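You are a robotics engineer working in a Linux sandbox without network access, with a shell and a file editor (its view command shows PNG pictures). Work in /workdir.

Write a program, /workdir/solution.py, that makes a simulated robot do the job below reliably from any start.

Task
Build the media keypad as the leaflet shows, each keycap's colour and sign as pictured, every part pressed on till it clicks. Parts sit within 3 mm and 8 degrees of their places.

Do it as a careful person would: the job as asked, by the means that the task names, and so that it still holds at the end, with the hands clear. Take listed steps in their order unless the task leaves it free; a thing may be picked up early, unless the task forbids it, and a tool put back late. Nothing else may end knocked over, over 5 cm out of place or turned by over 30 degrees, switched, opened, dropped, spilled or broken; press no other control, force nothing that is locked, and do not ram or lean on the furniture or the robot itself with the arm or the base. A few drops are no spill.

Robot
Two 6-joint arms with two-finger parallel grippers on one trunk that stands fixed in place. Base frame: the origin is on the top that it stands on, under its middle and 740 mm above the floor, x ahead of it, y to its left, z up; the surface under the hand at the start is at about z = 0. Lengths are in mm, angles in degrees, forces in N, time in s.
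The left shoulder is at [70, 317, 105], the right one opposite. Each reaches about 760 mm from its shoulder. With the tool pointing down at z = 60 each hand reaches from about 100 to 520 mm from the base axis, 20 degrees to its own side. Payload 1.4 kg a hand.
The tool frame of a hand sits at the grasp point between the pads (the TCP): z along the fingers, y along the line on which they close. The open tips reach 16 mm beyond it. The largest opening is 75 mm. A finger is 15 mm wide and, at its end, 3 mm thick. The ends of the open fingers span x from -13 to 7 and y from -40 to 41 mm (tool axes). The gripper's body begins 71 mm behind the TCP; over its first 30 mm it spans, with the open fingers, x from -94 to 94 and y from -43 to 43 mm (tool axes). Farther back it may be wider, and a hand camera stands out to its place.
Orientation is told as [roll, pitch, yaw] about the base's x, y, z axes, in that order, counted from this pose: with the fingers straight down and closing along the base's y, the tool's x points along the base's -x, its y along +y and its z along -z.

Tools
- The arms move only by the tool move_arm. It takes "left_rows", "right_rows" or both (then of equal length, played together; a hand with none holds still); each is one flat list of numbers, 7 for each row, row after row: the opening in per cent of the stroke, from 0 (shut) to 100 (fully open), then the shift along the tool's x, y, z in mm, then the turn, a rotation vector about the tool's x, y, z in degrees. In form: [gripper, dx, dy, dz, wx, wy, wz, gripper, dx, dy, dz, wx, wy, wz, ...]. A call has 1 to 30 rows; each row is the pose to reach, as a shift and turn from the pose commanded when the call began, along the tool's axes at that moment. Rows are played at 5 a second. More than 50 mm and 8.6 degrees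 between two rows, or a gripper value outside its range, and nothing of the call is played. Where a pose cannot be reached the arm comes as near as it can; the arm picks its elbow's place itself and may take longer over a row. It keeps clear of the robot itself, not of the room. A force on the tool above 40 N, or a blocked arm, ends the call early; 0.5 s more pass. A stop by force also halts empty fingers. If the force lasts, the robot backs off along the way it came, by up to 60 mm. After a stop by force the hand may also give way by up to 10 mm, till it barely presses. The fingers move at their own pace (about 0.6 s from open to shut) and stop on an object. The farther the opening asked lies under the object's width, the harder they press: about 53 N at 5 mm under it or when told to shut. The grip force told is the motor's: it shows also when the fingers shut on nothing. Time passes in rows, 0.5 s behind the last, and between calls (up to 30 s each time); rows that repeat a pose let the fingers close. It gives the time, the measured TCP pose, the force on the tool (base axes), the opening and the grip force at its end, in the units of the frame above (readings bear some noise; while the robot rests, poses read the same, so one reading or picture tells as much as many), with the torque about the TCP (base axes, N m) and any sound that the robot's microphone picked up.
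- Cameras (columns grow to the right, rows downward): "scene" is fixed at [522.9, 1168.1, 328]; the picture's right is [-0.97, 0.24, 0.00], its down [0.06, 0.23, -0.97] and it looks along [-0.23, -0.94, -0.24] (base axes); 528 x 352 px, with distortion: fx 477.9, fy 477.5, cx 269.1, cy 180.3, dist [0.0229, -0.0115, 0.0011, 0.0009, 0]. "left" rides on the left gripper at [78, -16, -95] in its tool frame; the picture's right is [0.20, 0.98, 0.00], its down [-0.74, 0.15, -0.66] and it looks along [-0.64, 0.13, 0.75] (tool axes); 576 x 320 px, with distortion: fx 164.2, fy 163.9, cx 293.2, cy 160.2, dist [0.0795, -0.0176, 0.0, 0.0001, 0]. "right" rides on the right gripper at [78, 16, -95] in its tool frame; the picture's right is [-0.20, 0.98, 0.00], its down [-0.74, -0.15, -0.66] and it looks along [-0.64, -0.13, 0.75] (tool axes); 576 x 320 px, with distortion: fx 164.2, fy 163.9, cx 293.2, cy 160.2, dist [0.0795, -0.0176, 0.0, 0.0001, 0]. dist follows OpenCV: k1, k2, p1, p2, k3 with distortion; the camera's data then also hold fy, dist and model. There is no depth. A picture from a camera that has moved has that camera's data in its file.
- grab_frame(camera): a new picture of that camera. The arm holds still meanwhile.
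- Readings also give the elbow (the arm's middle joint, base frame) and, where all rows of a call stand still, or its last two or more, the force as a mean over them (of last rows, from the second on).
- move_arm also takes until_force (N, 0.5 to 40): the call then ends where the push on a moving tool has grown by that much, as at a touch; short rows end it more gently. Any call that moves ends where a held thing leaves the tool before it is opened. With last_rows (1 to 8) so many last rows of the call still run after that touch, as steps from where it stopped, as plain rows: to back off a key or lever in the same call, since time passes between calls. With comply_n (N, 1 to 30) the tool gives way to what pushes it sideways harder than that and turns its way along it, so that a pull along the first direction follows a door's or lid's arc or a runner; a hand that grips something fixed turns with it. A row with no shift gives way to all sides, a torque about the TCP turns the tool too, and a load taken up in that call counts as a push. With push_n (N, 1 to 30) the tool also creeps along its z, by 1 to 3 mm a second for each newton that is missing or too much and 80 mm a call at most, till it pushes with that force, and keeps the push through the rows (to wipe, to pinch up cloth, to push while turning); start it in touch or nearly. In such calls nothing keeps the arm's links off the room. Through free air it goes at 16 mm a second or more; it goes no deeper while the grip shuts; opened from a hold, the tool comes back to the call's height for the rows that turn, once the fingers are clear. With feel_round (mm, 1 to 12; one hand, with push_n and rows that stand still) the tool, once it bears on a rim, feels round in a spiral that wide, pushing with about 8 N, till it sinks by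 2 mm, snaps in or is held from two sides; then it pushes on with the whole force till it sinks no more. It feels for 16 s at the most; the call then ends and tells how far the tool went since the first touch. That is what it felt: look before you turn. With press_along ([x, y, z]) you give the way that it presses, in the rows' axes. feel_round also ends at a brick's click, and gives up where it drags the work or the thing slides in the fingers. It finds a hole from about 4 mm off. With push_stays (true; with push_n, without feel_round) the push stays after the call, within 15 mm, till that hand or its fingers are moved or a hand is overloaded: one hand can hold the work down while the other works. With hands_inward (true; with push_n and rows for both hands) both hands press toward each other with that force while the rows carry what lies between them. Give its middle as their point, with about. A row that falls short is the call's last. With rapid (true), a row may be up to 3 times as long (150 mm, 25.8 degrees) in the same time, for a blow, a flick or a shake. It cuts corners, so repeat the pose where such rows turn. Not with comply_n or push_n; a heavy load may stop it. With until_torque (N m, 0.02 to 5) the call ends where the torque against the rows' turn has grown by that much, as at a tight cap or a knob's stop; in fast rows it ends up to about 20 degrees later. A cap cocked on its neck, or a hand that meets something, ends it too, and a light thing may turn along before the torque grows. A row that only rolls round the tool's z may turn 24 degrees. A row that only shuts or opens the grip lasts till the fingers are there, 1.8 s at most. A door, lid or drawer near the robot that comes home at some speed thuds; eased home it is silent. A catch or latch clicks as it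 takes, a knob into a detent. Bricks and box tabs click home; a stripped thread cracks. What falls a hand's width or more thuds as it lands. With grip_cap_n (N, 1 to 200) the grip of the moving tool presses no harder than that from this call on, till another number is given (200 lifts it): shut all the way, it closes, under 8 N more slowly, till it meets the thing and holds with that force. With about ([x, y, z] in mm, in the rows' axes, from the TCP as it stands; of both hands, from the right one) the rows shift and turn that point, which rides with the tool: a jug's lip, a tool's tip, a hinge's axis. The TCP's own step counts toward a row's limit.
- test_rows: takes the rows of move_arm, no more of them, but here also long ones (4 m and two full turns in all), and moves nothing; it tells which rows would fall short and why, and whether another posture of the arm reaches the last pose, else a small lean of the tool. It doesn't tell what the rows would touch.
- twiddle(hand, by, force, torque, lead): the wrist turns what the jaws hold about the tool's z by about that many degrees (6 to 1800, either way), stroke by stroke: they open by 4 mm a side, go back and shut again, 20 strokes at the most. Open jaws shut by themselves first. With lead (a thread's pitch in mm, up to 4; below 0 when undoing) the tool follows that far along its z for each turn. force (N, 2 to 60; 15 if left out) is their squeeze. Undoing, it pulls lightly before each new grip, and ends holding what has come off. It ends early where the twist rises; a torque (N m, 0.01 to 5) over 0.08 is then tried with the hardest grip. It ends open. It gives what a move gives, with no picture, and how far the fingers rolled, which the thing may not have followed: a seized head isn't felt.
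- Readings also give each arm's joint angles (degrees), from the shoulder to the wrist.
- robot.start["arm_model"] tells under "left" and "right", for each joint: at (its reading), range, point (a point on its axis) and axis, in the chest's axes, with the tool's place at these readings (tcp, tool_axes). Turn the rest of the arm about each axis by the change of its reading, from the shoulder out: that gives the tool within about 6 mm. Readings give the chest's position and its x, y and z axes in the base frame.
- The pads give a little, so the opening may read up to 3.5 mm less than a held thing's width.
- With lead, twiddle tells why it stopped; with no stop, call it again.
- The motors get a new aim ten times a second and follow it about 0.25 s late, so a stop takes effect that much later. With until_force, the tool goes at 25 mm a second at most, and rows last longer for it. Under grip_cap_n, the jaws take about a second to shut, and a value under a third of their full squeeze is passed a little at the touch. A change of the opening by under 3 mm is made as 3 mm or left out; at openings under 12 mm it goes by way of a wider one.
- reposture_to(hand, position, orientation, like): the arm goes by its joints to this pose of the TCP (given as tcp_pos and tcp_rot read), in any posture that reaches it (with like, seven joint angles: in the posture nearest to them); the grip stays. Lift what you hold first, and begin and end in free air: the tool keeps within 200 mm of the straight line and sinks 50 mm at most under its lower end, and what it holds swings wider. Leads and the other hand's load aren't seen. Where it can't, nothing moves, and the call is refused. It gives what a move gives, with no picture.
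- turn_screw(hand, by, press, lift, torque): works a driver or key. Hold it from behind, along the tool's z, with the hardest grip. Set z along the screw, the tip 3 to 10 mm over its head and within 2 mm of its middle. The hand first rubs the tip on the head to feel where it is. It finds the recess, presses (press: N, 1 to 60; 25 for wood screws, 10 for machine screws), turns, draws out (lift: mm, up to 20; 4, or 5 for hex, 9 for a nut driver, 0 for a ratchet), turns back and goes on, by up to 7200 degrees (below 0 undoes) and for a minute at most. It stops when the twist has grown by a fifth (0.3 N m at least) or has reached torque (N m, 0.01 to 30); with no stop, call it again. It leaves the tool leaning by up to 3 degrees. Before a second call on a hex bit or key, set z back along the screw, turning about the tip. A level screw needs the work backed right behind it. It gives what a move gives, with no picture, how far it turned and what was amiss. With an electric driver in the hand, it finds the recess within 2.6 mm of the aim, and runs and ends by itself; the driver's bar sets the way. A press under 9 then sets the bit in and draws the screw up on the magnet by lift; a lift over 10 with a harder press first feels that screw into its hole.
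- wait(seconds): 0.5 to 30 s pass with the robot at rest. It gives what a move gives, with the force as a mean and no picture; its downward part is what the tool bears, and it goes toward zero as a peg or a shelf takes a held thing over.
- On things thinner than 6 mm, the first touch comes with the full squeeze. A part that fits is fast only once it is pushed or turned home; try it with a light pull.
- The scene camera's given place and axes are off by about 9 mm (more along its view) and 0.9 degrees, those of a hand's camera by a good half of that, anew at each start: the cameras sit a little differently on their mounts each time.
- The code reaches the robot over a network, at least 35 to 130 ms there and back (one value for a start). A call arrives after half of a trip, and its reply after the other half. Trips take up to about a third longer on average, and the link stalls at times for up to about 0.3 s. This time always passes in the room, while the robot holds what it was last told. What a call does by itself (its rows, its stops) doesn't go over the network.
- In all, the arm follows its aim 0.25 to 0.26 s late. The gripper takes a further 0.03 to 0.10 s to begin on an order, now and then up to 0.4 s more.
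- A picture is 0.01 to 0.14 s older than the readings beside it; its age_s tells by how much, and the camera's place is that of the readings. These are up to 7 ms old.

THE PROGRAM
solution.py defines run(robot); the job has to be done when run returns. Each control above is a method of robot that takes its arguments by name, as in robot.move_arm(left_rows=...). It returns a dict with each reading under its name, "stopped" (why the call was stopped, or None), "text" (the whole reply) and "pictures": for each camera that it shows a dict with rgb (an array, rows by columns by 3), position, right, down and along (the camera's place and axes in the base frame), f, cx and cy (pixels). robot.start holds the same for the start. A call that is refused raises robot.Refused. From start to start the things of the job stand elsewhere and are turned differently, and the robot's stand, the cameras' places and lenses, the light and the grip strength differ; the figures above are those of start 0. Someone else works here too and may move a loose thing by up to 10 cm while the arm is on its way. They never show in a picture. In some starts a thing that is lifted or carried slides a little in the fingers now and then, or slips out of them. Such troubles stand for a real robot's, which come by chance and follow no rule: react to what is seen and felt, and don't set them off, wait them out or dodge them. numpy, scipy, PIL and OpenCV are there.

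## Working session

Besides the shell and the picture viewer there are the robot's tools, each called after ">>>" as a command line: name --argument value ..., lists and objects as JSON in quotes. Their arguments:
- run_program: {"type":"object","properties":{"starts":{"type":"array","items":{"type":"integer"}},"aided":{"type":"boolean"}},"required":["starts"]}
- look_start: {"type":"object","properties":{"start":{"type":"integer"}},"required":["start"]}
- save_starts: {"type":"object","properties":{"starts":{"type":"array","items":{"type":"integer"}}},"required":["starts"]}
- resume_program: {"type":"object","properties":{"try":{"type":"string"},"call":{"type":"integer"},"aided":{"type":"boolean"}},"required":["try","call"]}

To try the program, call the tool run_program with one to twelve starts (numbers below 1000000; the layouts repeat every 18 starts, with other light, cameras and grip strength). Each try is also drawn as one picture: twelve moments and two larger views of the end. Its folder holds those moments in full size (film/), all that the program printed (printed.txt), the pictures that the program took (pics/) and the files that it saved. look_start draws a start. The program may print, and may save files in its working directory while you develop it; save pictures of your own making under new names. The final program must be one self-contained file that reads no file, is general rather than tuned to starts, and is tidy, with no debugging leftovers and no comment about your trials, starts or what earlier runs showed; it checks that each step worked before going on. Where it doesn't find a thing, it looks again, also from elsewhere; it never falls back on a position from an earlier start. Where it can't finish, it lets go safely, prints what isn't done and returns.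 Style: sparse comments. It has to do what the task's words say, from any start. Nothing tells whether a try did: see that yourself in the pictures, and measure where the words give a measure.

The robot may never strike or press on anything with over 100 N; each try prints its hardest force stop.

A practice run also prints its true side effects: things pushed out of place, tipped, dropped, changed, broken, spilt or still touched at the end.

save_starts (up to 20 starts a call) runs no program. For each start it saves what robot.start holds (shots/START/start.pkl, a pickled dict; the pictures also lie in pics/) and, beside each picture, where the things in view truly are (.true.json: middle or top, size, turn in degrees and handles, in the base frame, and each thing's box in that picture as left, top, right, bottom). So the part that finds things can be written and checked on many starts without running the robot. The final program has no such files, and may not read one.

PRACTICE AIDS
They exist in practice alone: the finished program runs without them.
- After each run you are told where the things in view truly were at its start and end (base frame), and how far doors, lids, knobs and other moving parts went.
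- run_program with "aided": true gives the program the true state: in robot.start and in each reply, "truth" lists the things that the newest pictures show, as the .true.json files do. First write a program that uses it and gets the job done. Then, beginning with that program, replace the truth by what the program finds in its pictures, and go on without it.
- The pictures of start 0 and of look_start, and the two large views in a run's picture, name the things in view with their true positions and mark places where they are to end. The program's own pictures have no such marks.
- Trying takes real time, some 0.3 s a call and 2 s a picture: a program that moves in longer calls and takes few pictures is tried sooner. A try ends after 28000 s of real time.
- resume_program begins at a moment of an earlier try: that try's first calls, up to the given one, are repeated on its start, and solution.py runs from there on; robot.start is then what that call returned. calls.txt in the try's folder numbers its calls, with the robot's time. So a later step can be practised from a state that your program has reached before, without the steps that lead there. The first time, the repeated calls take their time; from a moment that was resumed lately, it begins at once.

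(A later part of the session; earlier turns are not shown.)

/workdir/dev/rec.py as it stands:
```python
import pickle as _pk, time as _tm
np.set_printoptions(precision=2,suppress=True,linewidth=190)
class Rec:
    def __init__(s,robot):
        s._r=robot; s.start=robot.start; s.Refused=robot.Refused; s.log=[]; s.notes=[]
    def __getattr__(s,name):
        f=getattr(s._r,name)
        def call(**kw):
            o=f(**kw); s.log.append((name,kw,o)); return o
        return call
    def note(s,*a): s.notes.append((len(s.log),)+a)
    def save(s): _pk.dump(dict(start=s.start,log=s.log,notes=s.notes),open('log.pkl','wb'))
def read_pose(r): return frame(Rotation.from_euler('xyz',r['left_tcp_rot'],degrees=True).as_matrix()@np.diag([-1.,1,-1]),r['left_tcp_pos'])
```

```bash
cd /workdir && ls && wc -l src/* && cat dev/mk.sh && cat dev/join.py
```

```text
dev
pics
runs
shots
solution.py
src
start0
   111 src/a_geom.py
   136 src/b_models.py
   221 src/c_fit.py
    66 src/d_arm.py
   135 src/d_view.py
   276 src/e_hand.py
   218 src/f_kinds.py
    36 src/f_things.py
   174 src/g_room.py
   230 src/h_survey.py
   182 src/i_plan.py
   393 src/j_job.py
     2 src/z_run.py
  2180 total
#!/bin/bash
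cd /workdir; cat src/[a-y]_*.py dev/rec.py dev/x0.py dev/$1.py > solution.py; python -c "compile(open('solution.py').read(),'s','exec')"
import glob,sys
def joined(pattern): return '\n\n\n'.join(open(f).read().strip('\n') for f in sorted(glob.glob('/workdir/src/'+pattern)))+'\n'
if __name__=='__main__': open('/workdir/solution.py','w').write(joined('[a-z]_*.py'))
```

```bash
cd /workdir && cat src/j_job.py
```

```text
class Mishap(Exception):
    """Something did not go as planned; the step is begun anew."""


class Job:
    """Picks each part, turns it handy if need be, and presses it home."""

    def __init__(self, robot):
        self.survey = Survey(robot)
        self.hand, self.room, self.planner = self.survey.hand, self.survey.room, Planner(self.survey)
        self.obstructed, self.drag = False, 0.0
        self.faults = Mishap, robot.Refused, ArithmeticError, ValueError, cv2.error

    def check(self, arrived=True):
        if self.survey.held and self.hand.width < 1.5:
            raise Mishap("it slipped out")
        if not arrived:
            raise Mishap("the arm did not get there")

    def go(self, pose, **options):
        self.check(self.hand.go([pose], **options))

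    def travel(self, pose):
        load = self.survey.load
        self.check(self.room.travel(self.room.above(pose, load), load))

    def lower(self, height, stride=4):
        """Straight up or down to a height, from where the hand stands."""
        self.go(self.room.leant(raised(self.hand.pose, height - self.hand.pose[2, 3])), stride=stride, rest=2)

    def bearing(self, height):
        """How far above a height the hand bears on something, allowing for the arm's unread bending."""
        return self.hand.pose[2, 3] - height + 0.058 * self.hand.give * self.hand.force[2]

    def feel(self, height, beyond=4):
        """Goes on down till it bears on something; how far above a height that was, or None."""
        hand = self.hand
        for _ in range(5):
            left = hand.pose[2, 3] - height
            if hand.force[2] > 3.2:
                return self.bearing(height)
            if left < -beyond:
                break
            self.check(hand.sink(1.6 * hand.give if hand.blocked else max(left, 0) + 1 + 3.2 * hand.give))
        return None

    def wanted(self):
        return list({site.kind.name: site.kind for site in SITES if site not in self.survey.seated}.values())

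    def refresh(self, near):
        """Finds the holder and the tray anew if they lay near a point."""
        for name in ("holder", "tray"):
            if self.room.low[name][0].gap([near]) < 110:
                self.survey.notice(self.survey.find(name), self.wanted())

    def hunt(self, kind):
        """Looks over the table till a part of a kind is seen."""
        self.hand.opening = 75
        for yaw in (0, 60, -60):
            for view in self.survey.sweep(yaw):
                if any(part.kind is kind for part in self.survey.notice(view, self.wanted())):
                    return
            self.survey.mistaken, self.survey.dropped = [], True
        raise Stuck(f"no {kind.name} is to be seen")

    def choose(self, kind):
        """The handiest part of a kind, or the likeliest if there is only one such; any on the case goes first."""
        def effort(part):
            tried = sum(norm((pose[:3, 3] - part.centre)[:2]) < 30 for pose in self.planner.failed)
            far = norm(part.centre - self.room.arm.root) - 300 * min(part.merit, 0.5)
            on_case = self.room.floor(part.centre) == CASE_HEIGHT
            return (far if kind is SWITCH else -1000 * part.refine().merit) + 400 * tried - 1500 * on_case

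        if not any(part.kind is kind for part in self.room.parts):
            self.hunt(kind)
        return min((part for part in self.room.parts if part.kind is kind), key=effort).refine()

    def examine(self, view, kind, near):
        """The part of a kind nearest to a point, measured closely and with its neighbours noted, or None."""
        for name in self.survey.HEIGHTS:
            if self.room.low[name][0].gap([near]) < (45 if name == "holder" else 12):
                self.survey.track(name, view)
        centre, rounds = near, [(self.wanted(), 55), ([kind], 130), (self.wanted(), 55)]
        for kinds, radius in rounds[:1] if self.room.floor(near) == CASE_HEIGHT else rounds:
            parts = [part for part in self.survey.notice(view, kinds, centre, radius) if part.kind is kind]
            part = min(parts, key=lambda part: norm(part.centre - near), default=None)
            if part and radius < 100 and norm(part.centre - centre) < 30:
                return part if part.refine().merit > 0.08 else None
            centre = part.centre if part and radius > 100 else centre
        return None

    def hover(self, grasp):
        """Brings the open fingers over a grasp, high enough for the camera to look down on the part."""
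        hand, point = self.hand, grasp.core[:3, 3]
        hand.opening = max(grasp.opening, 56)
        self.planner.failed.append(grasp.pose)
        self.travel(grasp.pose)
        self.planner.failed.pop()
        tips, eye = place(grasp.pose, fingers_at(grasp.opening, hand.opening)), (grasp.pose @ hand.mount)[:3, 3] - point
        clear = max([24] + [block.under(tips, 15).max() for block in self.room.blocks(point)]) + 4 - tips[:, 2].min()
        heights = np.linspace(max(0.68 * norm(eye[:2]) - eye[2], clear), clear, 4)
        poses = [raised(grasp.pose, height) for height in heights]
        self.go(next(filter(self.room.reaches, poses), poses[-1]), rest=1)

    def approach(self, site):
        """Measures a part from close by and brings the fingers over it; there is no grasp if it stands in its place."""
        part = known = self.choose(site.kind)
        over, steady, yaws = None, False, [50, 0]
        for looks in range(6):
            grasp = part and self.planner.grasp(site, part.pose, part, like=over)
            if grasp:
                step = offset(grasp.pose, over.pose) if over else np.full(6, 99)
                if norm(step[:2]) < 8 and norm(step[3:]) < 15:
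                    return part, grasp
                self.hover(grasp)
                if steady and looks > 1:
                    return part, grasp
                view = self.survey.look()
            elif yaws:
                self.hand.opening = 75
                view = self.survey.look_at(known.centre, 55, yaws.pop(), 10, 30)
            else:
                break
            over, part = grasp, self.examine(view, site.kind, known.centre)
            if part and site.holds(part, self.survey.places["case"]):
                return part, None
            steady, known = part and norm(part.centre - known.centre) < 7, part or known
        if part:
            self.planner.failed.append(part.pose)
        else:
            self.room.parts = [other for other in self.room.parts
                               if other.kind is not known.kind or norm((other.centre - known.centre)[:2]) > 15]
            self.survey.mistaken.append(known)
        self.refresh(known.centre)
        raise Mishap("no way to grasp it" if part else "it is not where it was")

    def take(self, part, grasp):
        kind, hand, pose, goal = part.kind, self.hand, part.pose, grasp.pose
        hand.grip(grasp.opening)
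        over = 2 * part.block.half[2] + 2.5 - place(goal, fingers_at(grasp.opening))[:, 2].min()
        self.go(raised(goal, over))
        hand.settle(raised(goal, over), 0.3 * grasp.spare, 2.0)
        tried = sum(norm((other[:3, 3] - goal[:3, 3])[:2]) < 20 for other in self.planner.failed)
        self.planner.failed.append(goal)
        if grasp.drop is None:
            self.lower(goal[2, 3])
            height, error = hand.pose[2, 3] - goal[2, 3] if hand.blocked else 0, 0
        else:
            self.lower(goal[2, 3] - grasp.drop - 1 - 3.2 * hand.give)
            height = self.feel(goal[2, 3] - grasp.drop)
            height = error = -3 if height is None else height
        if height > 3.3 + hand.give / 3 + 1.5 * tried:
            raise Mishap("a finger met something")
        pose = kind.sighted(pose, part.eye, part.centre, part.floor[0] + error, part.floor[1])
        goal = shift(*(pose - part.pose)[:3, 3]) @ goal
        self.lower(goal[2, 3])
        if not (grasp.direct and hand.settle(goal, 0.45 * grasp.spare, 0.6 if kind is SWITCH else 0.9, 4)):
            hand.settle(goal, 0.7 * grasp.spare, 1.5, 5)
        hand.grip(0)
        if hand.width < 1.5:
            hand.grip(grasp.opening)
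            raise Mishap("the fingers shut on nothing")
        self.planner.failed.pop()
        self.room.parts.remove(part)
        inside = grasp.held(hand.pose, pose)
        sure = -2.2 < hand.width - grasp.width < 0.3 and (not part.leans or kind is DISPLAY)
        self.survey.held, view = Held(kind, inside, sure, part.votes), self.survey.look()
        upright = not part.leans and pose[2, 2] > 0.99
        pitch = 0.3 if upright else 4 if part.leans or grasp.skew > 3 else 0.7
        self.measure_hold(view, kind.gripped if upright else kind.model, (3, 0.3, 0.1, 0.3, pitch, 0.7))
        self.survey.held.reread(view)
        self.check(self.room.lift(self.survey.load))

    def measure_hold(self, view, model, slack):
        """Fits the held part in a view; the slack runs across, along the closing line, and down."""
        held, axes = self.survey.held, hand_frame(view.hand[:3, 1], 0)[:3, :3]
        stiffness = np.kron(np.eye(2), axes) @ np.diag(1 / np.square(slack)) @ np.kron(np.eye(2), axes.T)
        guess = view.hand @ held.pose
        around = place(guess, held.kind.model.corners)
        fit = min((Fit(model, [view], shift(*axes[:, 0] * aside) @ guess, stiffness, ((1, 12),), guess, around)
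                   for aside in (0, 2, -2)), key=lambda fit: fit.cost)
        held.pose, step = inverse(view.hand) @ fit.pose, offset(fit.pose, guess)
        held.sure &= abs(step[5]) < 2.7 and (norm(step[:2]) < 5 or model is held.kind.model)

    def set_down(self, site):
        held, hand = self.survey.held, self.hand
        pose, rest = self.planner.put_down(site, held)
        self.planner.left.append(pose)
        self.travel(pose)
        self.go(raised(pose, 7), stride=15)
        self.lower(pose[2, 3] - 6)
        height = self.feel(pose[2, 3])
        if height is not None and height > 9.5 and not held.baulked:
            held.baulked = True
            self.planner.failed.append(pose)
            raise Mishap("something lies in the way")
        hand.ease()
        self.let_go(10)
        self.room.parts.append(Part(held.kind, rest))

    def let_go(self, more):
        self.survey.held = None
        self.hand.grip(self.hand.width + more)

    def see_case(self, same_height=False):
        """Measures the case and the held part in one view; false if either has to be approached anew."""
        view, held = self.survey.look(), self.survey.held
        if not self.survey.track("case", view, same_height):
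            self.survey.track("case", self.survey.find("case"))
            return False
        before = held.pose
        self.measure_hold(view, held.kind.gripped, (3, 0.2, 0.1, 0.3, 0.3, 0.5))
        step = offset(held.pose, before)
        if norm(step[:3]) < 0.7 and abs(step[5]) < 0.6:
            held.pose = before
        return not held.reread(view) and held.sure

    def goal(self, seat, height):
        """The hand's pose that holds the part at a height over a pose in the case."""
        return self.survey.places["case"] @ raised(seat, height) @ inverse(self.survey.held.pose)

    def aim(self, site, pose, fine):
        """Settles the hand just above a pose, so that sinking will bring it there."""
        hand, held = self.hand, self.survey.held
        foot = place(held.pose, (0, 0, -held.kind.foot))
        drift = hand.slant(place(hand.pose, foot)) * (site.entry - site.clear)
        if norm(offset(pose, hand.pose)[:3]) > site.clear - site.entry + 6:
            self.go(raised(pose, site.clear - site.entry + 2), stride=12)
        hand.settle(shift(*drift) @ pose, fine, 1.2, 8, foot)

    def touch_off(self, site, pose):
        """Rests the held part on the bare plate, which tells its height in the fingers."""
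        hand, held = self.hand, self.survey.held
        self.aim(site, pose, 1.5)
        error = self.feel(pose[2, 3], 5)
        self.lower(hand.pose[2, 3] + (5 if held.kind.foot else 24), 6)
        self.drag = min(hand.force[2], -0.9)
        if error is None or error > 5:
            return False
        ray = held.kind.centre(held.pose) - hand.mount[:3, 3]
        held.pose = shift(*ray * error / -(hand.pose[2, :3] @ ray)) @ held.pose
        return True

    def offer(self, site, pose, again):
        """Lowers the held part into its place and pushes it if it seems to have found it; how high it then stands."""
        hand, seated = self.hand, pose[2, 3] - site.entry
        self.aim(site, pose, site.fine)
        hand.snapped = False
        if self.feel(seated + site.catch, 6) is None:
            return -math.inf
        if (-5 if again and site.kind is not SWITCH else site.inside) < self.bearing(seated) < site.entry + 2:
            self.check(hand.wiggle(9, 5 if again else 3))
        height = self.bearing(seated)
        if -5 < height < site.doubt and site.kind is not SWITCH:
            self.push()
        return height

    def tug(self):
        """Lifts the held part a little; if the case's weight hangs on it, it is worked in further instead."""
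        hand, height = self.hand, self.hand.pose[2, 3]
        self.lower(height + 9)
        fast = hand.force[2] < self.drag - 1.3
        if fast:
            self.lower(height)
            self.feel(height)
            self.check(hand.wiggle(9, 4))
            self.push()
        return fast

    def insert(self, site):
        """Puts the held part into its place; false if it has to be put down first."""
        held, near, obstacles = self.survey.held, False, 0
        for tries, aside in enumerate(((0, 0), (0, 0), (0.9, 0), (-0.9, 0), (0, 0.8), (0, -0.8), (1.8, 0), (-1.8, 0))):
            seat = self.planner.insertion(site, held.pose) if held.sure and obstacles < 3 else None
            if seat is None:
                break
            if not near:
                bare = frame(seat[:3, :3], site.bare)
                self.travel(self.goal(bare, 0))
                near = self.see_case() and self.touch_off(site, self.goal(bare, 0))
                obstacles += not near
            if near:
                self.go(self.goal(seat, site.watch) @ shift(-10 * (held.kind is DISPLAY), 0, 0), stride=12, rest=1)
                near = self.see_case(same_height=True)
            if near:
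                height = self.offer(site, self.goal(seat, site.entry) @ shift(*aside, 0), tries > 0)
                inside = self.hand.snapped or site.kind is SWITCH and -5 < height < site.inside
                if inside or self.tug():
                    self.fasten(site, tight=not inside)
                    return True
                self.lower(max(self.hand.pose[2, 3], self.goal(seat, site.clear)[2, 3]) + 2, 6)
                if not -5 < height < site.entry + 2.5:
                    near, obstacles = False, obstacles + 1
        self.obstructed = obstacles > 2
        return False

    def push(self):
        for force in (20, 30):
            if not self.hand.snapped:
                self.check(self.hand.stay(7, push_n=force, press_along=(-self.hand.pose[2, :3]).tolist()))
        self.hand.ease()

    def press(self, site):
        """Presses on a part in its place with shut fingertips; false if they do not meet it where they should."""
        hand, kind = self.hand, site.kind
        top = (0, 4 * (kind is DISPLAY), kind.high[2] - 0.8 * (kind is SWITCH))
        top = place(self.survey.places["case"] @ site.pose, top)
        lowest_edge = 0 if kind is SWITCH else -5 * np.clip(8 * hand.pose[2, 0], -1, 1)
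        pose = frame(hand.pose[:3, :3], top) @ shift(-1.85 - lowest_edge, 0, -16.8)
        self.lower(pose[2, 3] + 11, 6)
        hand.grip(0)
        hand.settle(shift(*hand.slant(top) * -4) @ raised(pose, 1.5), 1.2, 1.8)
        height = self.feel(pose[2, 3] + 1.5)
        met = height is not None and -4 < height < 4
        if met:
            self.push()
        return met

    def fasten(self, site, tight):
        """Lets go of a part in its place, and presses on it if it has not clicked yet."""
        self.hand.ease()
        self.let_go(12)
        self.survey.dropped = True
        self.room.parts.append(Part(site.kind, self.survey.places["case"] @ site.pose))
        if not (self.hand.snapped or self.press(site) and (self.hand.snapped or tight)):
            raise Mishap("no click was heard")

    def recover(self):
        held = self.survey.held
        if held and self.hand.width < 1.5:
            self.survey.held, self.survey.dropped = None, True
            self.room.parts.append(Part(held.kind, held.kind.settled(self.hand.pose @ held.pose)[0]))
        self.room.lift(self.survey.load)

    def attempt(self, site):
        """One round of fetching a part and fitting it; true if it is home."""
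        survey = self.survey
        if survey.held is None:
            part, grasp = self.approach(site)
            if grasp is None:
                return self.press(site)
            self.take(part, grasp)
        if self.insert(site):
            return True
        self.set_down(site)
        if self.obstructed:
            self.hand.opening, survey.dropped, survey.mistaken = 75, True, []
            for yaw in (0, 70, -70):
                view = survey.look_at(survey.places["case"][:3, 3], 70, yaw)
                survey.track("case", view)
                survey.notice(view, [site.kind], survey.places["case"][:3, 3], 90)
        return False

    def mount(self, site):
        self.planner.left, self.survey.dropped, self.hand.snapped = [], False, False
        for _ in range(16):
            try:
                if self.attempt(site):
                    clicked = self.hand.snapped
                    self.room.lift()
                    if not clicked:
                        print(f"{site.name}: pressed home, but no click was heard")
                    elif not self.hand.snapped:
                        raise Mishap("it came loose again")
                    self.survey.seat(site)
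                    return
            except self.faults as mishap:
                print(f"{site.name}: {mishap}; trying again")
                self.recover()
        raise Stuck(f"the {site.name} could not be fitted")

    def withdraw(self):
        """Puts down what is held and leaves the hand clear."""
        try:
            if self.survey.held:
                self.set_down(SITES[len(self.survey.seated)])
        except (Stuck, *self.faults):
            self.let_go(10)
        self.room.lift()
        self.hand.go([raised(self.hand.pose, 40)])

    def work(self):
        try:
            self.survey.begin()
            for site in SITES:
                self.mount(site)
        except (Stuck, *self.faults) as stuck:
            print(f"Stopped: {stuck}.")
        self.withdraw()
        missing = [site.name for site in SITES if site not in self.survey.seated]
        print("Not fitted: " + ", ".join(missing) if missing else "The keypad is built.")
```

```bash
cd /workdir && cat src/i_plan.py src/g_room.py
```

```text
def hand_frame(closing, pitch):
    """The hand's attitude that closes along a direction, pitched away from its camera."""
    down = unit(closing * closing[2] - Z)
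    return frame(np.c_[cross(closing, down), closing, down]) @ spin(0, -pitch, 0)


PITCHES = (0, 7, -7, 14, -14, 21, -21, 28, -28, 34, -34, 40, 45, 50)
UPS = np.array([hand_frame(Y, pitch)[2, :3] for pitch in PITCHES[:-1]])


class Held:
    """A part between the fingers: its pose in the hand, and whether that is known well."""

    def __init__(self, kind, pose, sure=True, votes=0):
        self.kind, self.pose, self.sure, self.votes, self.baulked = kind, pose, sure, votes, False

    def reread(self, view):
        """Reads a keycap's sign again; true if it now seems to point another way."""
        if not self.kind.marks:
            return False
        votes = self.votes + self.kind.read(view, view.hand @ self.pose)[0]
        self.votes, self.pose = np.roll(votes, -votes.argmax()), self.pose @ spin(0, 0, 90 * votes.argmax())
        return votes.argmax() > 0


class Grasp:
    def __init__(self, kind, core, faces, closing, pitch, aside):
        self.kind, self.core, self.faces, self.pitch = kind, core, faces, pitch
        self.width, self.skew = faces[1], angle(closing, core[:3, 1])
        attitude = hand_frame(closing, pitch)
        deeper = max(abs(pitch) / 20, abs(pitch) / 7 - 2)
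        point = core[:3, 3] + Z * (kind.tips - faces[2] / 2 - deeper) + cross(closing, -Z) * aside
        self.pose = shift(*point) @ attitude @ shift(-1.85 - 6 * np.clip(pitch / 30, -1, 1), 0, -16)
        self.align = np.r_[0, 0, 0, swing(core[:3, 1], closing)]

    def held(self, hand, pose):
        """The part's pose in the hand once the fingers have squared and centred it."""
        core = inverse(pose) @ self.core
        squared_core = inverse(hand) @ pose @ core
        squared_core = nudge(squared_core, np.r_[0, -squared_core[1, 3], 0, swing(squared_core[:3, 1], Y)])
        return squared_core @ inverse(core)

    def cover(self):
        """The area of a gripped face that lies on a pad."""
        length, _, height = self.faces
        x, _, z = place(inverse(self.pose) @ self.core, FACE * (length, 0, height)).T
        return length * height * float(((z < 15.5) & (x < 7.5) & (x > z - 20)).mean())


FACE = box_points((-0.45, 0, -0.44), (0.45, 0, 0.44), (10, 1, 8))


class Planner:
    """Chooses grasps, ways into the case, and places to put a part down for a better grasp."""

    def __init__(self, survey):
        self.survey, self.room, self.hand = survey, survey.room, survey.hand
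        self.failed, self.left = [], []

    def insertion(self, site, held):
        """The seated part's pose in the case that suits the hand best, or None."""
        if place(inverse(held), TIPS)[:, 2].min() < -3.2 or site.kind is SWITCH and held[0, 2] > 0.18:
            return None
        options, load, case = [], [place(held, site.kind.model.corners)], self.survey.places["case"]
        for a in range(0, 360, 360 // site.kind.fold):
            way = site.pose @ spin(0, 0, a) @ inverse(held)
            pose, bare = case @ way, case @ shift(*site.bare - site.pose[:3, 3]) @ way
            if (angle(way[:3, 2], -Z) < 18 and (abs(way[1, 1]) > 0.9 or site.at not in HOLES)
                    and self.room.reaches(pose, self.room.above(pose, load), self.room.above(bare, load))):
                options.append((abs(self.hand.joints(pose)[5]), a))
        return site.pose @ spin(0, 0, min(options)[1]) if options else None

    def candidates(self, kind, pose, exact):
        round_part = kind.fold > 4
        for a in range(0, 360, 15 if round_part else 90):
            core = pose @ spin(0, 0, a) @ shift(0, 0, kind.core[2] / 2)
            faces, axis = np.array(kind.core)[[1, 0, 2] if a % 180 == 90 else [0, 1, 2]], core[:3, 1]
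            slope = 90 - angle(axis, Z)
            twists = (0,) if exact or round_part and pose[2, 2] > 0.8 else (0, 14, -14, 27, -27)
            for twist, rise in itertools.product(twists, {slope} if exact else {slope, 0, 10, -10}):
                closing = turn(Z * (heading(axis) + twist)) @ turn(-Y * rise) @ X
                if abs(rise) < 32 and angle(closing, axis) < 30:
                    for pitch, aside in itertools.product(PITCHES, (0,) if exact else (0, 4, -4)):
                        grasp = Grasp(kind, core, faces, closing, pitch, aside)
                        grasp.inside = grasp.held(grasp.pose, pose)
                        left = math.degrees(math.acos(min((UPS @ grasp.inside[:3, :3] @ kind.home).max(), 1)))
                        grasp.direct = grasp.skew < 3 and not aside and angle(grasp.inside[:3, 2], -Z) < 15.5
                        grasp.cost = (grasp.skew / 7 + abs(pitch) / 25 + abs(rise) / 8 + abs(aside) / 3
                                      + max(left - 10, 0) / 8 + 6 * (not grasp.direct))
                        yield grasp

    def weigh(self, grasp, site, pose, blocks):
        """Adds what the surroundings cost, lifting the grasp clear of them."""
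        if not self.room.reaches(grasp.pose, self.room.above(grasp.pose)):
            return math.inf
        corners = place(inverse(grasp.pose) @ pose, grasp.kind.model.corners)
        nominal, options = grasp.pose, []
        for spare, aside, extra in ((4.5, 2.5, 0), (3, 1.8, 1.5), (2.2, 1.0, 4)):
            opening = 2 * (np.abs(corners[:, 1]).max() + spare)
            points = place(nominal, np.vstack([fingers_at(opening, (opening + grasp.width) / 2, grasp.width), BODY]))
            room = self.room.headroom(blocks, points, aside)
            lift = max(0.5 - room, 0)
            grasp.pose = shift(0, 0, lift) @ nominal
            cover = grasp.cover()
            edgy = self.room.headroom(blocks, place(nominal, fingers_at(opening)), -1) > room + 1
            if cover > 1.5:
                cost = extra + max(22 - cover, 0) / 5 + 8 / cover + 2 * edgy
                options.append((cost, spare, opening, lift, None if edgy else room + lift))
        if not options:
            return math.inf
        cost, grasp.spare, grasp.opening, lift, grasp.drop = min(options, key=lambda option: option[0])
        grasp.pose = shift(0, 0, lift) @ nominal
        if grasp.direct and self.insertion(site, grasp.held(grasp.pose, pose)) is None:
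            cost += 6
        steps = [offset(grasp.pose, other) for other in self.failed]
        cost += 3 * sum(norm(step[:2]) < 12 and norm(step[3:]) < 12 for step in steps)
        q = self.hand.joints(grasp.pose)
        return grasp.cost + cost + max(12 - self.hand.arm.room(q), 0) / 8 + max(STRAIGHT + 10 - q[2], 0) / 15

    def grasp(self, site, pose, part=None, exact=False, like=None):
        """The best grasp of a part lying at a pose, or None."""
        blocks, queue = self.room.blocks(pose[:3, 3], part), []
        for number, grasp in enumerate(self.candidates(site.kind, pose, exact)):
            grasp.cost += 0 if like is None else min(norm(offset(grasp.pose, like.pose)[3:]) / 10, 2)
            heapq.heappush(queue, (grasp.cost, number, False, grasp))
        while queue and queue[0][0] < math.inf:
            _, number, weighed, grasp = heapq.heappop(queue)
            if not weighed:
                grasp.cost = self.weigh(grasp, site, pose, blocks)
                heapq.heappush(queue, (grasp.cost, number, True, grasp))
            elif self.hand.clears(grasp.pose):
                return grasp
        return None

    def spots(self):
        """Free places on the table, the roomiest first."""
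        root, options = self.room.arm.root, []
        green = 5 * cv2.distanceTransform(np.pad(np.uint8(self.survey.green > 0.5), (0, 1)), cv2.DIST_L2, 5)
        for reach, towards in itertools.product(range(220, 420, 20), range(-55, 70, 5)):
            spot = root + turn(Z * towards) @ X * reach
            free = min(gap(self.room.blocks(spot) + list(self.room.tall.values()), [spot + 2 * Z]), 60,
                       green[max(int(spot[0] / 5), 0), max(int(spot[1] / 5), 0)])
            if free > 25:
                tried = sum(norm((pose[:3, 3] - spot)[:2]) < 40 for pose in self.failed)
                way = norm(spot - self.hand.pose[:3, 3])
                options.append((abs(reach - 310) / 8 + way / 40 + 20 * tried - free, spot))
        chosen = []
        for _, spot in sorted(options, key=lambda option: option[0]):
            if all(norm(spot - other) > 60 for other in chosen):
                chosen.append(spot)
        return chosen[:5]

    def put_down(self, site, held):
        """The hand's pose that leaves the part on the table as handy as can be."""
        kind, options = held.kind, []
        corners = place(held.pose, kind.model.corners)
        points = np.vstack([corners, fingers_at(self.hand.width, self.hand.width + 10)])
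        for rank, spot in enumerate(self.spots()):
            blocks = self.room.blocks(spot)
            for yaw in (0, 30, -30, 60, -60, 90, -90):
                closing = turn(Z * (heading(spot - self.room.arm.root) + yaw)) @ Y
                attitudes = [hand_frame(closing, pitch) for pitch in PITCHES[:-1]]
                tried = 0
                for attitude in sorted(attitudes, key=lambda T: angle((T @ held.pose)[:3, :3] @ kind.home, Z)):
                    middle = kind.centre(attitude @ held.pose)
                    pose = shift(*(spot - middle)[:2], -place(attitude, points)[:, 2].min()) @ attitude
                    rest, doubt = kind.settled(pose @ held.pose)
                    if (tried < 2 and doubt < 1 and self.room.headroom(blocks, place(pose, BODY), 8) > 8
                            and self.room.headroom(blocks, place(pose, points), 8) > -0.1
                            and self.room.reaches(pose, self.room.above(pose, [corners]))):
                        tried += 1
                        after = self.grasp(site, rest, exact=True)
                        again = sum(norm(offset(pose, other)[3:]) < 20 for other in self.left)
                        cost = rank + 5 * doubt + abs(yaw) / 60 + 2 * again + (after.cost if after else 30)
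                        options.append((cost, pose, rest))
            if options and min(option[0] for option in options) < rank + 5:
                break
        if not options:
            raise Stuck("no free place to put a part down")
        return min(options, key=lambda option: option[0])[1:]


def finger_points():
    """One finger's surface, with y counted outward from its pad."""
    points = []
    for z in (16.8, 13, 10, 7, 4, 0, -5, -12, -20, -30, -42, -52):
        back, front, inner, outer, rear = (np.interp(z, FINGER[:, 0], column) for column in FINGER.T[1:])
        for share in np.linspace(0, 1, 5 if z > 5 else 7):
            x = front + (back - front) * share
            points += [(x, inner, z), (x, outer + (rear + 1 - outer) * share, z)]
    return np.array(points)


def box_points(low, high, counts):
    return np.array(list(itertools.product(*(np.linspace(*ends) for ends in zip(low, high, counts)))))


TIPS = finger_points()
BODY = np.vstack([box_points((-94, -43, -150), (-20, 43, -71), (3, 3, 3)),
                  box_points((-20, -60, -101), (30, 60, -66), (2, 4, 2)),
                  box_points((64, -30, -110), (94, -2, -80), (2, 2, 2)),
                  circle(-170, 120, n=8), circle(-240, 120, n=8)])
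OUTLINE = np.vstack([BODY, box_points((-4, -20, 16), (8, 20, 16), (2, 2, 1)), oblong(-50, 72, 90, (-28, 0))])
HEADROOM = 50.0


def fingers_at(*widths):
    return np.vstack([TIPS * (1, side, 1) + (0, side * width / 2, 0) for width in widths for side in (1, -1)])


class Block:
    """A box that the hand keeps clear of."""

    def __init__(self, pose, low, high, margin=0.0):
        low, high = np.array(low, float), np.array(high, float)
        self.pose = pose @ shift(*(low + high) / 2)
        self.inward, self.half, self.margin = inverse(self.pose), (high - low) / 2, margin

    def gap(self, points):
        beyond = np.abs(place(self.inward, points)) - self.half
        return float((np.linalg.norm(np.maximum(beyond, 0), axis=1) + np.minimum(beyond.max(1), 0)).min()) - self.margin

    def under(self, points, aside):
        """The height of an upright block, widened a little, beneath each point."""
        within = (np.abs(place(self.inward, points))[:, :2] < self.half[:2] + aside).all(1)
        return within * (self.pose[2, 3] + self.half[2])


def prism(points):
    (x, y), (w, d), yaw = cv2.minAreaRect(np.float32(points[:, :2]))
    return Block(shift(x, y, 0) @ spin(0, 0, yaw), (-w / 2, -d / 2, 0), (w / 2, d / 2, points[:, 2].max()))


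def gap(blocks, points):
    return min(block.gap(points) for block in blocks)


class Room:
    """What stands on the table, and the ways past it."""

    def __init__(self, hand):
        self.hand, self.arm, self.low, self.parts = hand, hand.arm, {}, []
        self.tall = {"pole": Block(np.eye(4), (-1, -1, 0), (1, 1, 600), 52),
                     "base": Block(shift(*self.arm.root), (-1, -1, 0), (1, 1, 165), 66)}
        self.dice = np.random.default_rng(0)

    def allows(self, q, pose, slack=0.0):
        return (self.arm.room(q) > 4 - slack / 3 and 14 - slack < q[2] < 147 + slack / 2
                and gap(self.tall.values(), place(pose, OUTLINE)) > -slack)

    def reaches(self, *poses):
        return all(self.allows(self.hand.joints(pose), pose) for pose in poses)

    def blocks(self, near, without=None):
        blocks = sum(self.low.values(), [part.block for part in self.parts if part is not without])
        return [block for block in blocks if block.gap([near]) < 170]

    @staticmethod
    def headroom(blocks, points, aside):
        """How far the points can go straight down."""
        points = points[points[:, 2] < points[:, 2].min() + 40]
        return float((points[:, 2] - np.max([0 * points[:, 2]] + [b.under(points, aside) for b in blocks], 0)).min())

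    def floor(self, point):
        tops = [self.low[name][0] for name in ("case", "holder", "tray") if name in self.low]
        return max([0.0] + [2 * top.half[2] for top in tops if top.gap([np.r_[point[:2], 2]]) < 0])

    def floors(self, kind, eye, spot):
        """What a part seen at a spot could lie on, and whether it would be sunk into it."""
        def over(height):
            return eye + (spot - eye) * (height + 6 - eye[2]) / (spot[2] - eye[2])

        for fitted in self.low["case"][:1:-1]:
            height = 2 * fitted.half[2] - 2.5
            if fitted.gap([over(height) * (1, 1, 0.5)]) < -1:
                return [(height, False)]
        floors = []
        for height in (0, TRAY_FLOOR, HOLDER_HEIGHT, CASE_HEIGHT):
            if any(abs(self.floor(over(height) + aside) - height) < 0.1 for aside in circle(0, 10, n=6)):
                floors += [(height, sunk) for sunk in (False, True) if not sunk or kind.foot and height > 10]
        return floors or [(0, False)]

    def unhidden(self, view, spot):
        """The view without those pixels of the holder that may lie in front of a spot beside it."""
        if "holder" not in self.low or not -5 < self.low["holder"][0].gap([spot * (1, 1, 0.6)]) < 30:
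            return view
        view, rays = copy.copy(view), view.lens.rays @ view.pose[:3, :3].T
        slope = np.hypot(rays[..., 0], rays[..., 1]) / np.maximum(-rays[..., 2], 0.05)
        nearer = slope * (view.pose[2, 3] - HOLDER_HEIGHT) < norm((spot - view.pose[:3, 3])[:2]) + 3
        orange = cv2.morphologyEx(np.uint8(view.looks["orange"] > 0.5), cv2.MORPH_OPEN, np.ones((5, 5), np.uint8))
        view.valid = view.valid * ~(nearer & (cv2.dilate(orange, np.ones((3, 3), np.uint8)) > 0))
        return view

    def above(self, pose, load=()):
        """The pose lifted until the fingertips and their load pass over everything low."""
        lowest = place(pose, np.vstack([OUTLINE, *load]))[:, 2].min()
        return shift(0, 0, max(HEADROOM - lowest, 0)) @ pose

    def route(self, start, goal, load):
        """Joint stations that lead to a goal, no lower and no nearer to tall things than its ends are; or None."""
        points, ends = np.vstack([OUTLINE, *load]), [self.hand.gauge.hand(q, 0) for q in (start, goal)]
        floor = min([HEADROOM] + [place(pose, points)[:, 2].min() for pose in ends]) - 4
        slack = 6 + max(-gap(self.tall.values(), place(ends[0], OUTLINE)), 0)

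        def free(a, b):
            poses = ((q, self.hand.gauge.hand(q, 0)) for q in np.linspace(a, b, int(np.abs(b - a).max() / 3) + 3)[1:-1])
            return all(self.allows(q, pose, slack) and place(pose, points)[:, 2].min() > floor for q, pose in poses)

        if free(start, goal):
            return [goal]
        for spread in np.linspace(2, 25, 400):
            via = start + (goal - start) * self.dice.uniform(0.2, 0.8) + self.dice.normal(0, spread, 6)
            if self.arm.room(via) > 2 and free(via, goal) and free(start, via):
                return [via, goal]
        return None

    def leant(self, pose):
        """The pose, leant outward if the wrist would else meet its stop."""
        outward = np.r_[0, 0, 0, unit(cross(pose[:3, 3] - self.arm.root, Z))]
        poses = (nudge(pose, lean * outward) for lean in (0, 2, 4, 7, 10))
        return next((other for other in poses if self.arm.room(self.hand.joints(other)) > 1.5), pose)

    def lift(self, load=()):
        """Straight up out of the low things, as far as the arm reaches."""
        hand = self.hand
        for share in (1, 0.7, 0.4):
            pose = self.leant(nudge(hand.pose, share * offset(self.above(hand.pose, load), hand.pose)))
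            if pose[2, 3] < hand.pose[2, 3] + 4:
                return True
            q = hand.joints(pose)
            if self.allows(q, pose, 8) and (q[2] > 32 or share < 0.5):
                return hand.go([pose], stride=14)
        return True

    def travel(self, pose, load=()):
        hand, goal = self.hand, self.hand.joints(pose)
        stations = goal is not None and self.lift(load) and self.route(hand.q, goal, load)
        if not stations:
            return False
        aims = hand.aims(stations, 34)
        return hand.send(aims + aims[-1:])

    def lookout(self, point, distance, yaw, pitch, beyond, load):
        """A pose near the one asked from which the hand's camera sees a point well, or None."""
        facing = shift(*point) @ spin(0, 0, heading(point - self.arm.root))
        options = itertools.product(range(-20, 41, 10), (1, 0.6, 0), (0, 40, 80, -40), (0, 25, -25, 70, -70))
        for lean, share, back, aside in sorted(options, key=lambda o: abs(o[0] - pitch) + abs(yaw) * (1 - o[1]) / 2
                                               + abs(o[2]) / 3 + abs(o[3])):
            pose = (facing @ shift(-back, 0, 0) @ spin(0, -lean, 0) @ spin(0, 0, yaw * share + aside)
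                    @ shift(beyond, 0, distance) @ DOWN)
            pose = self.above(pose, load)
            if self.reaches(pose):
                return pose
        return None
```

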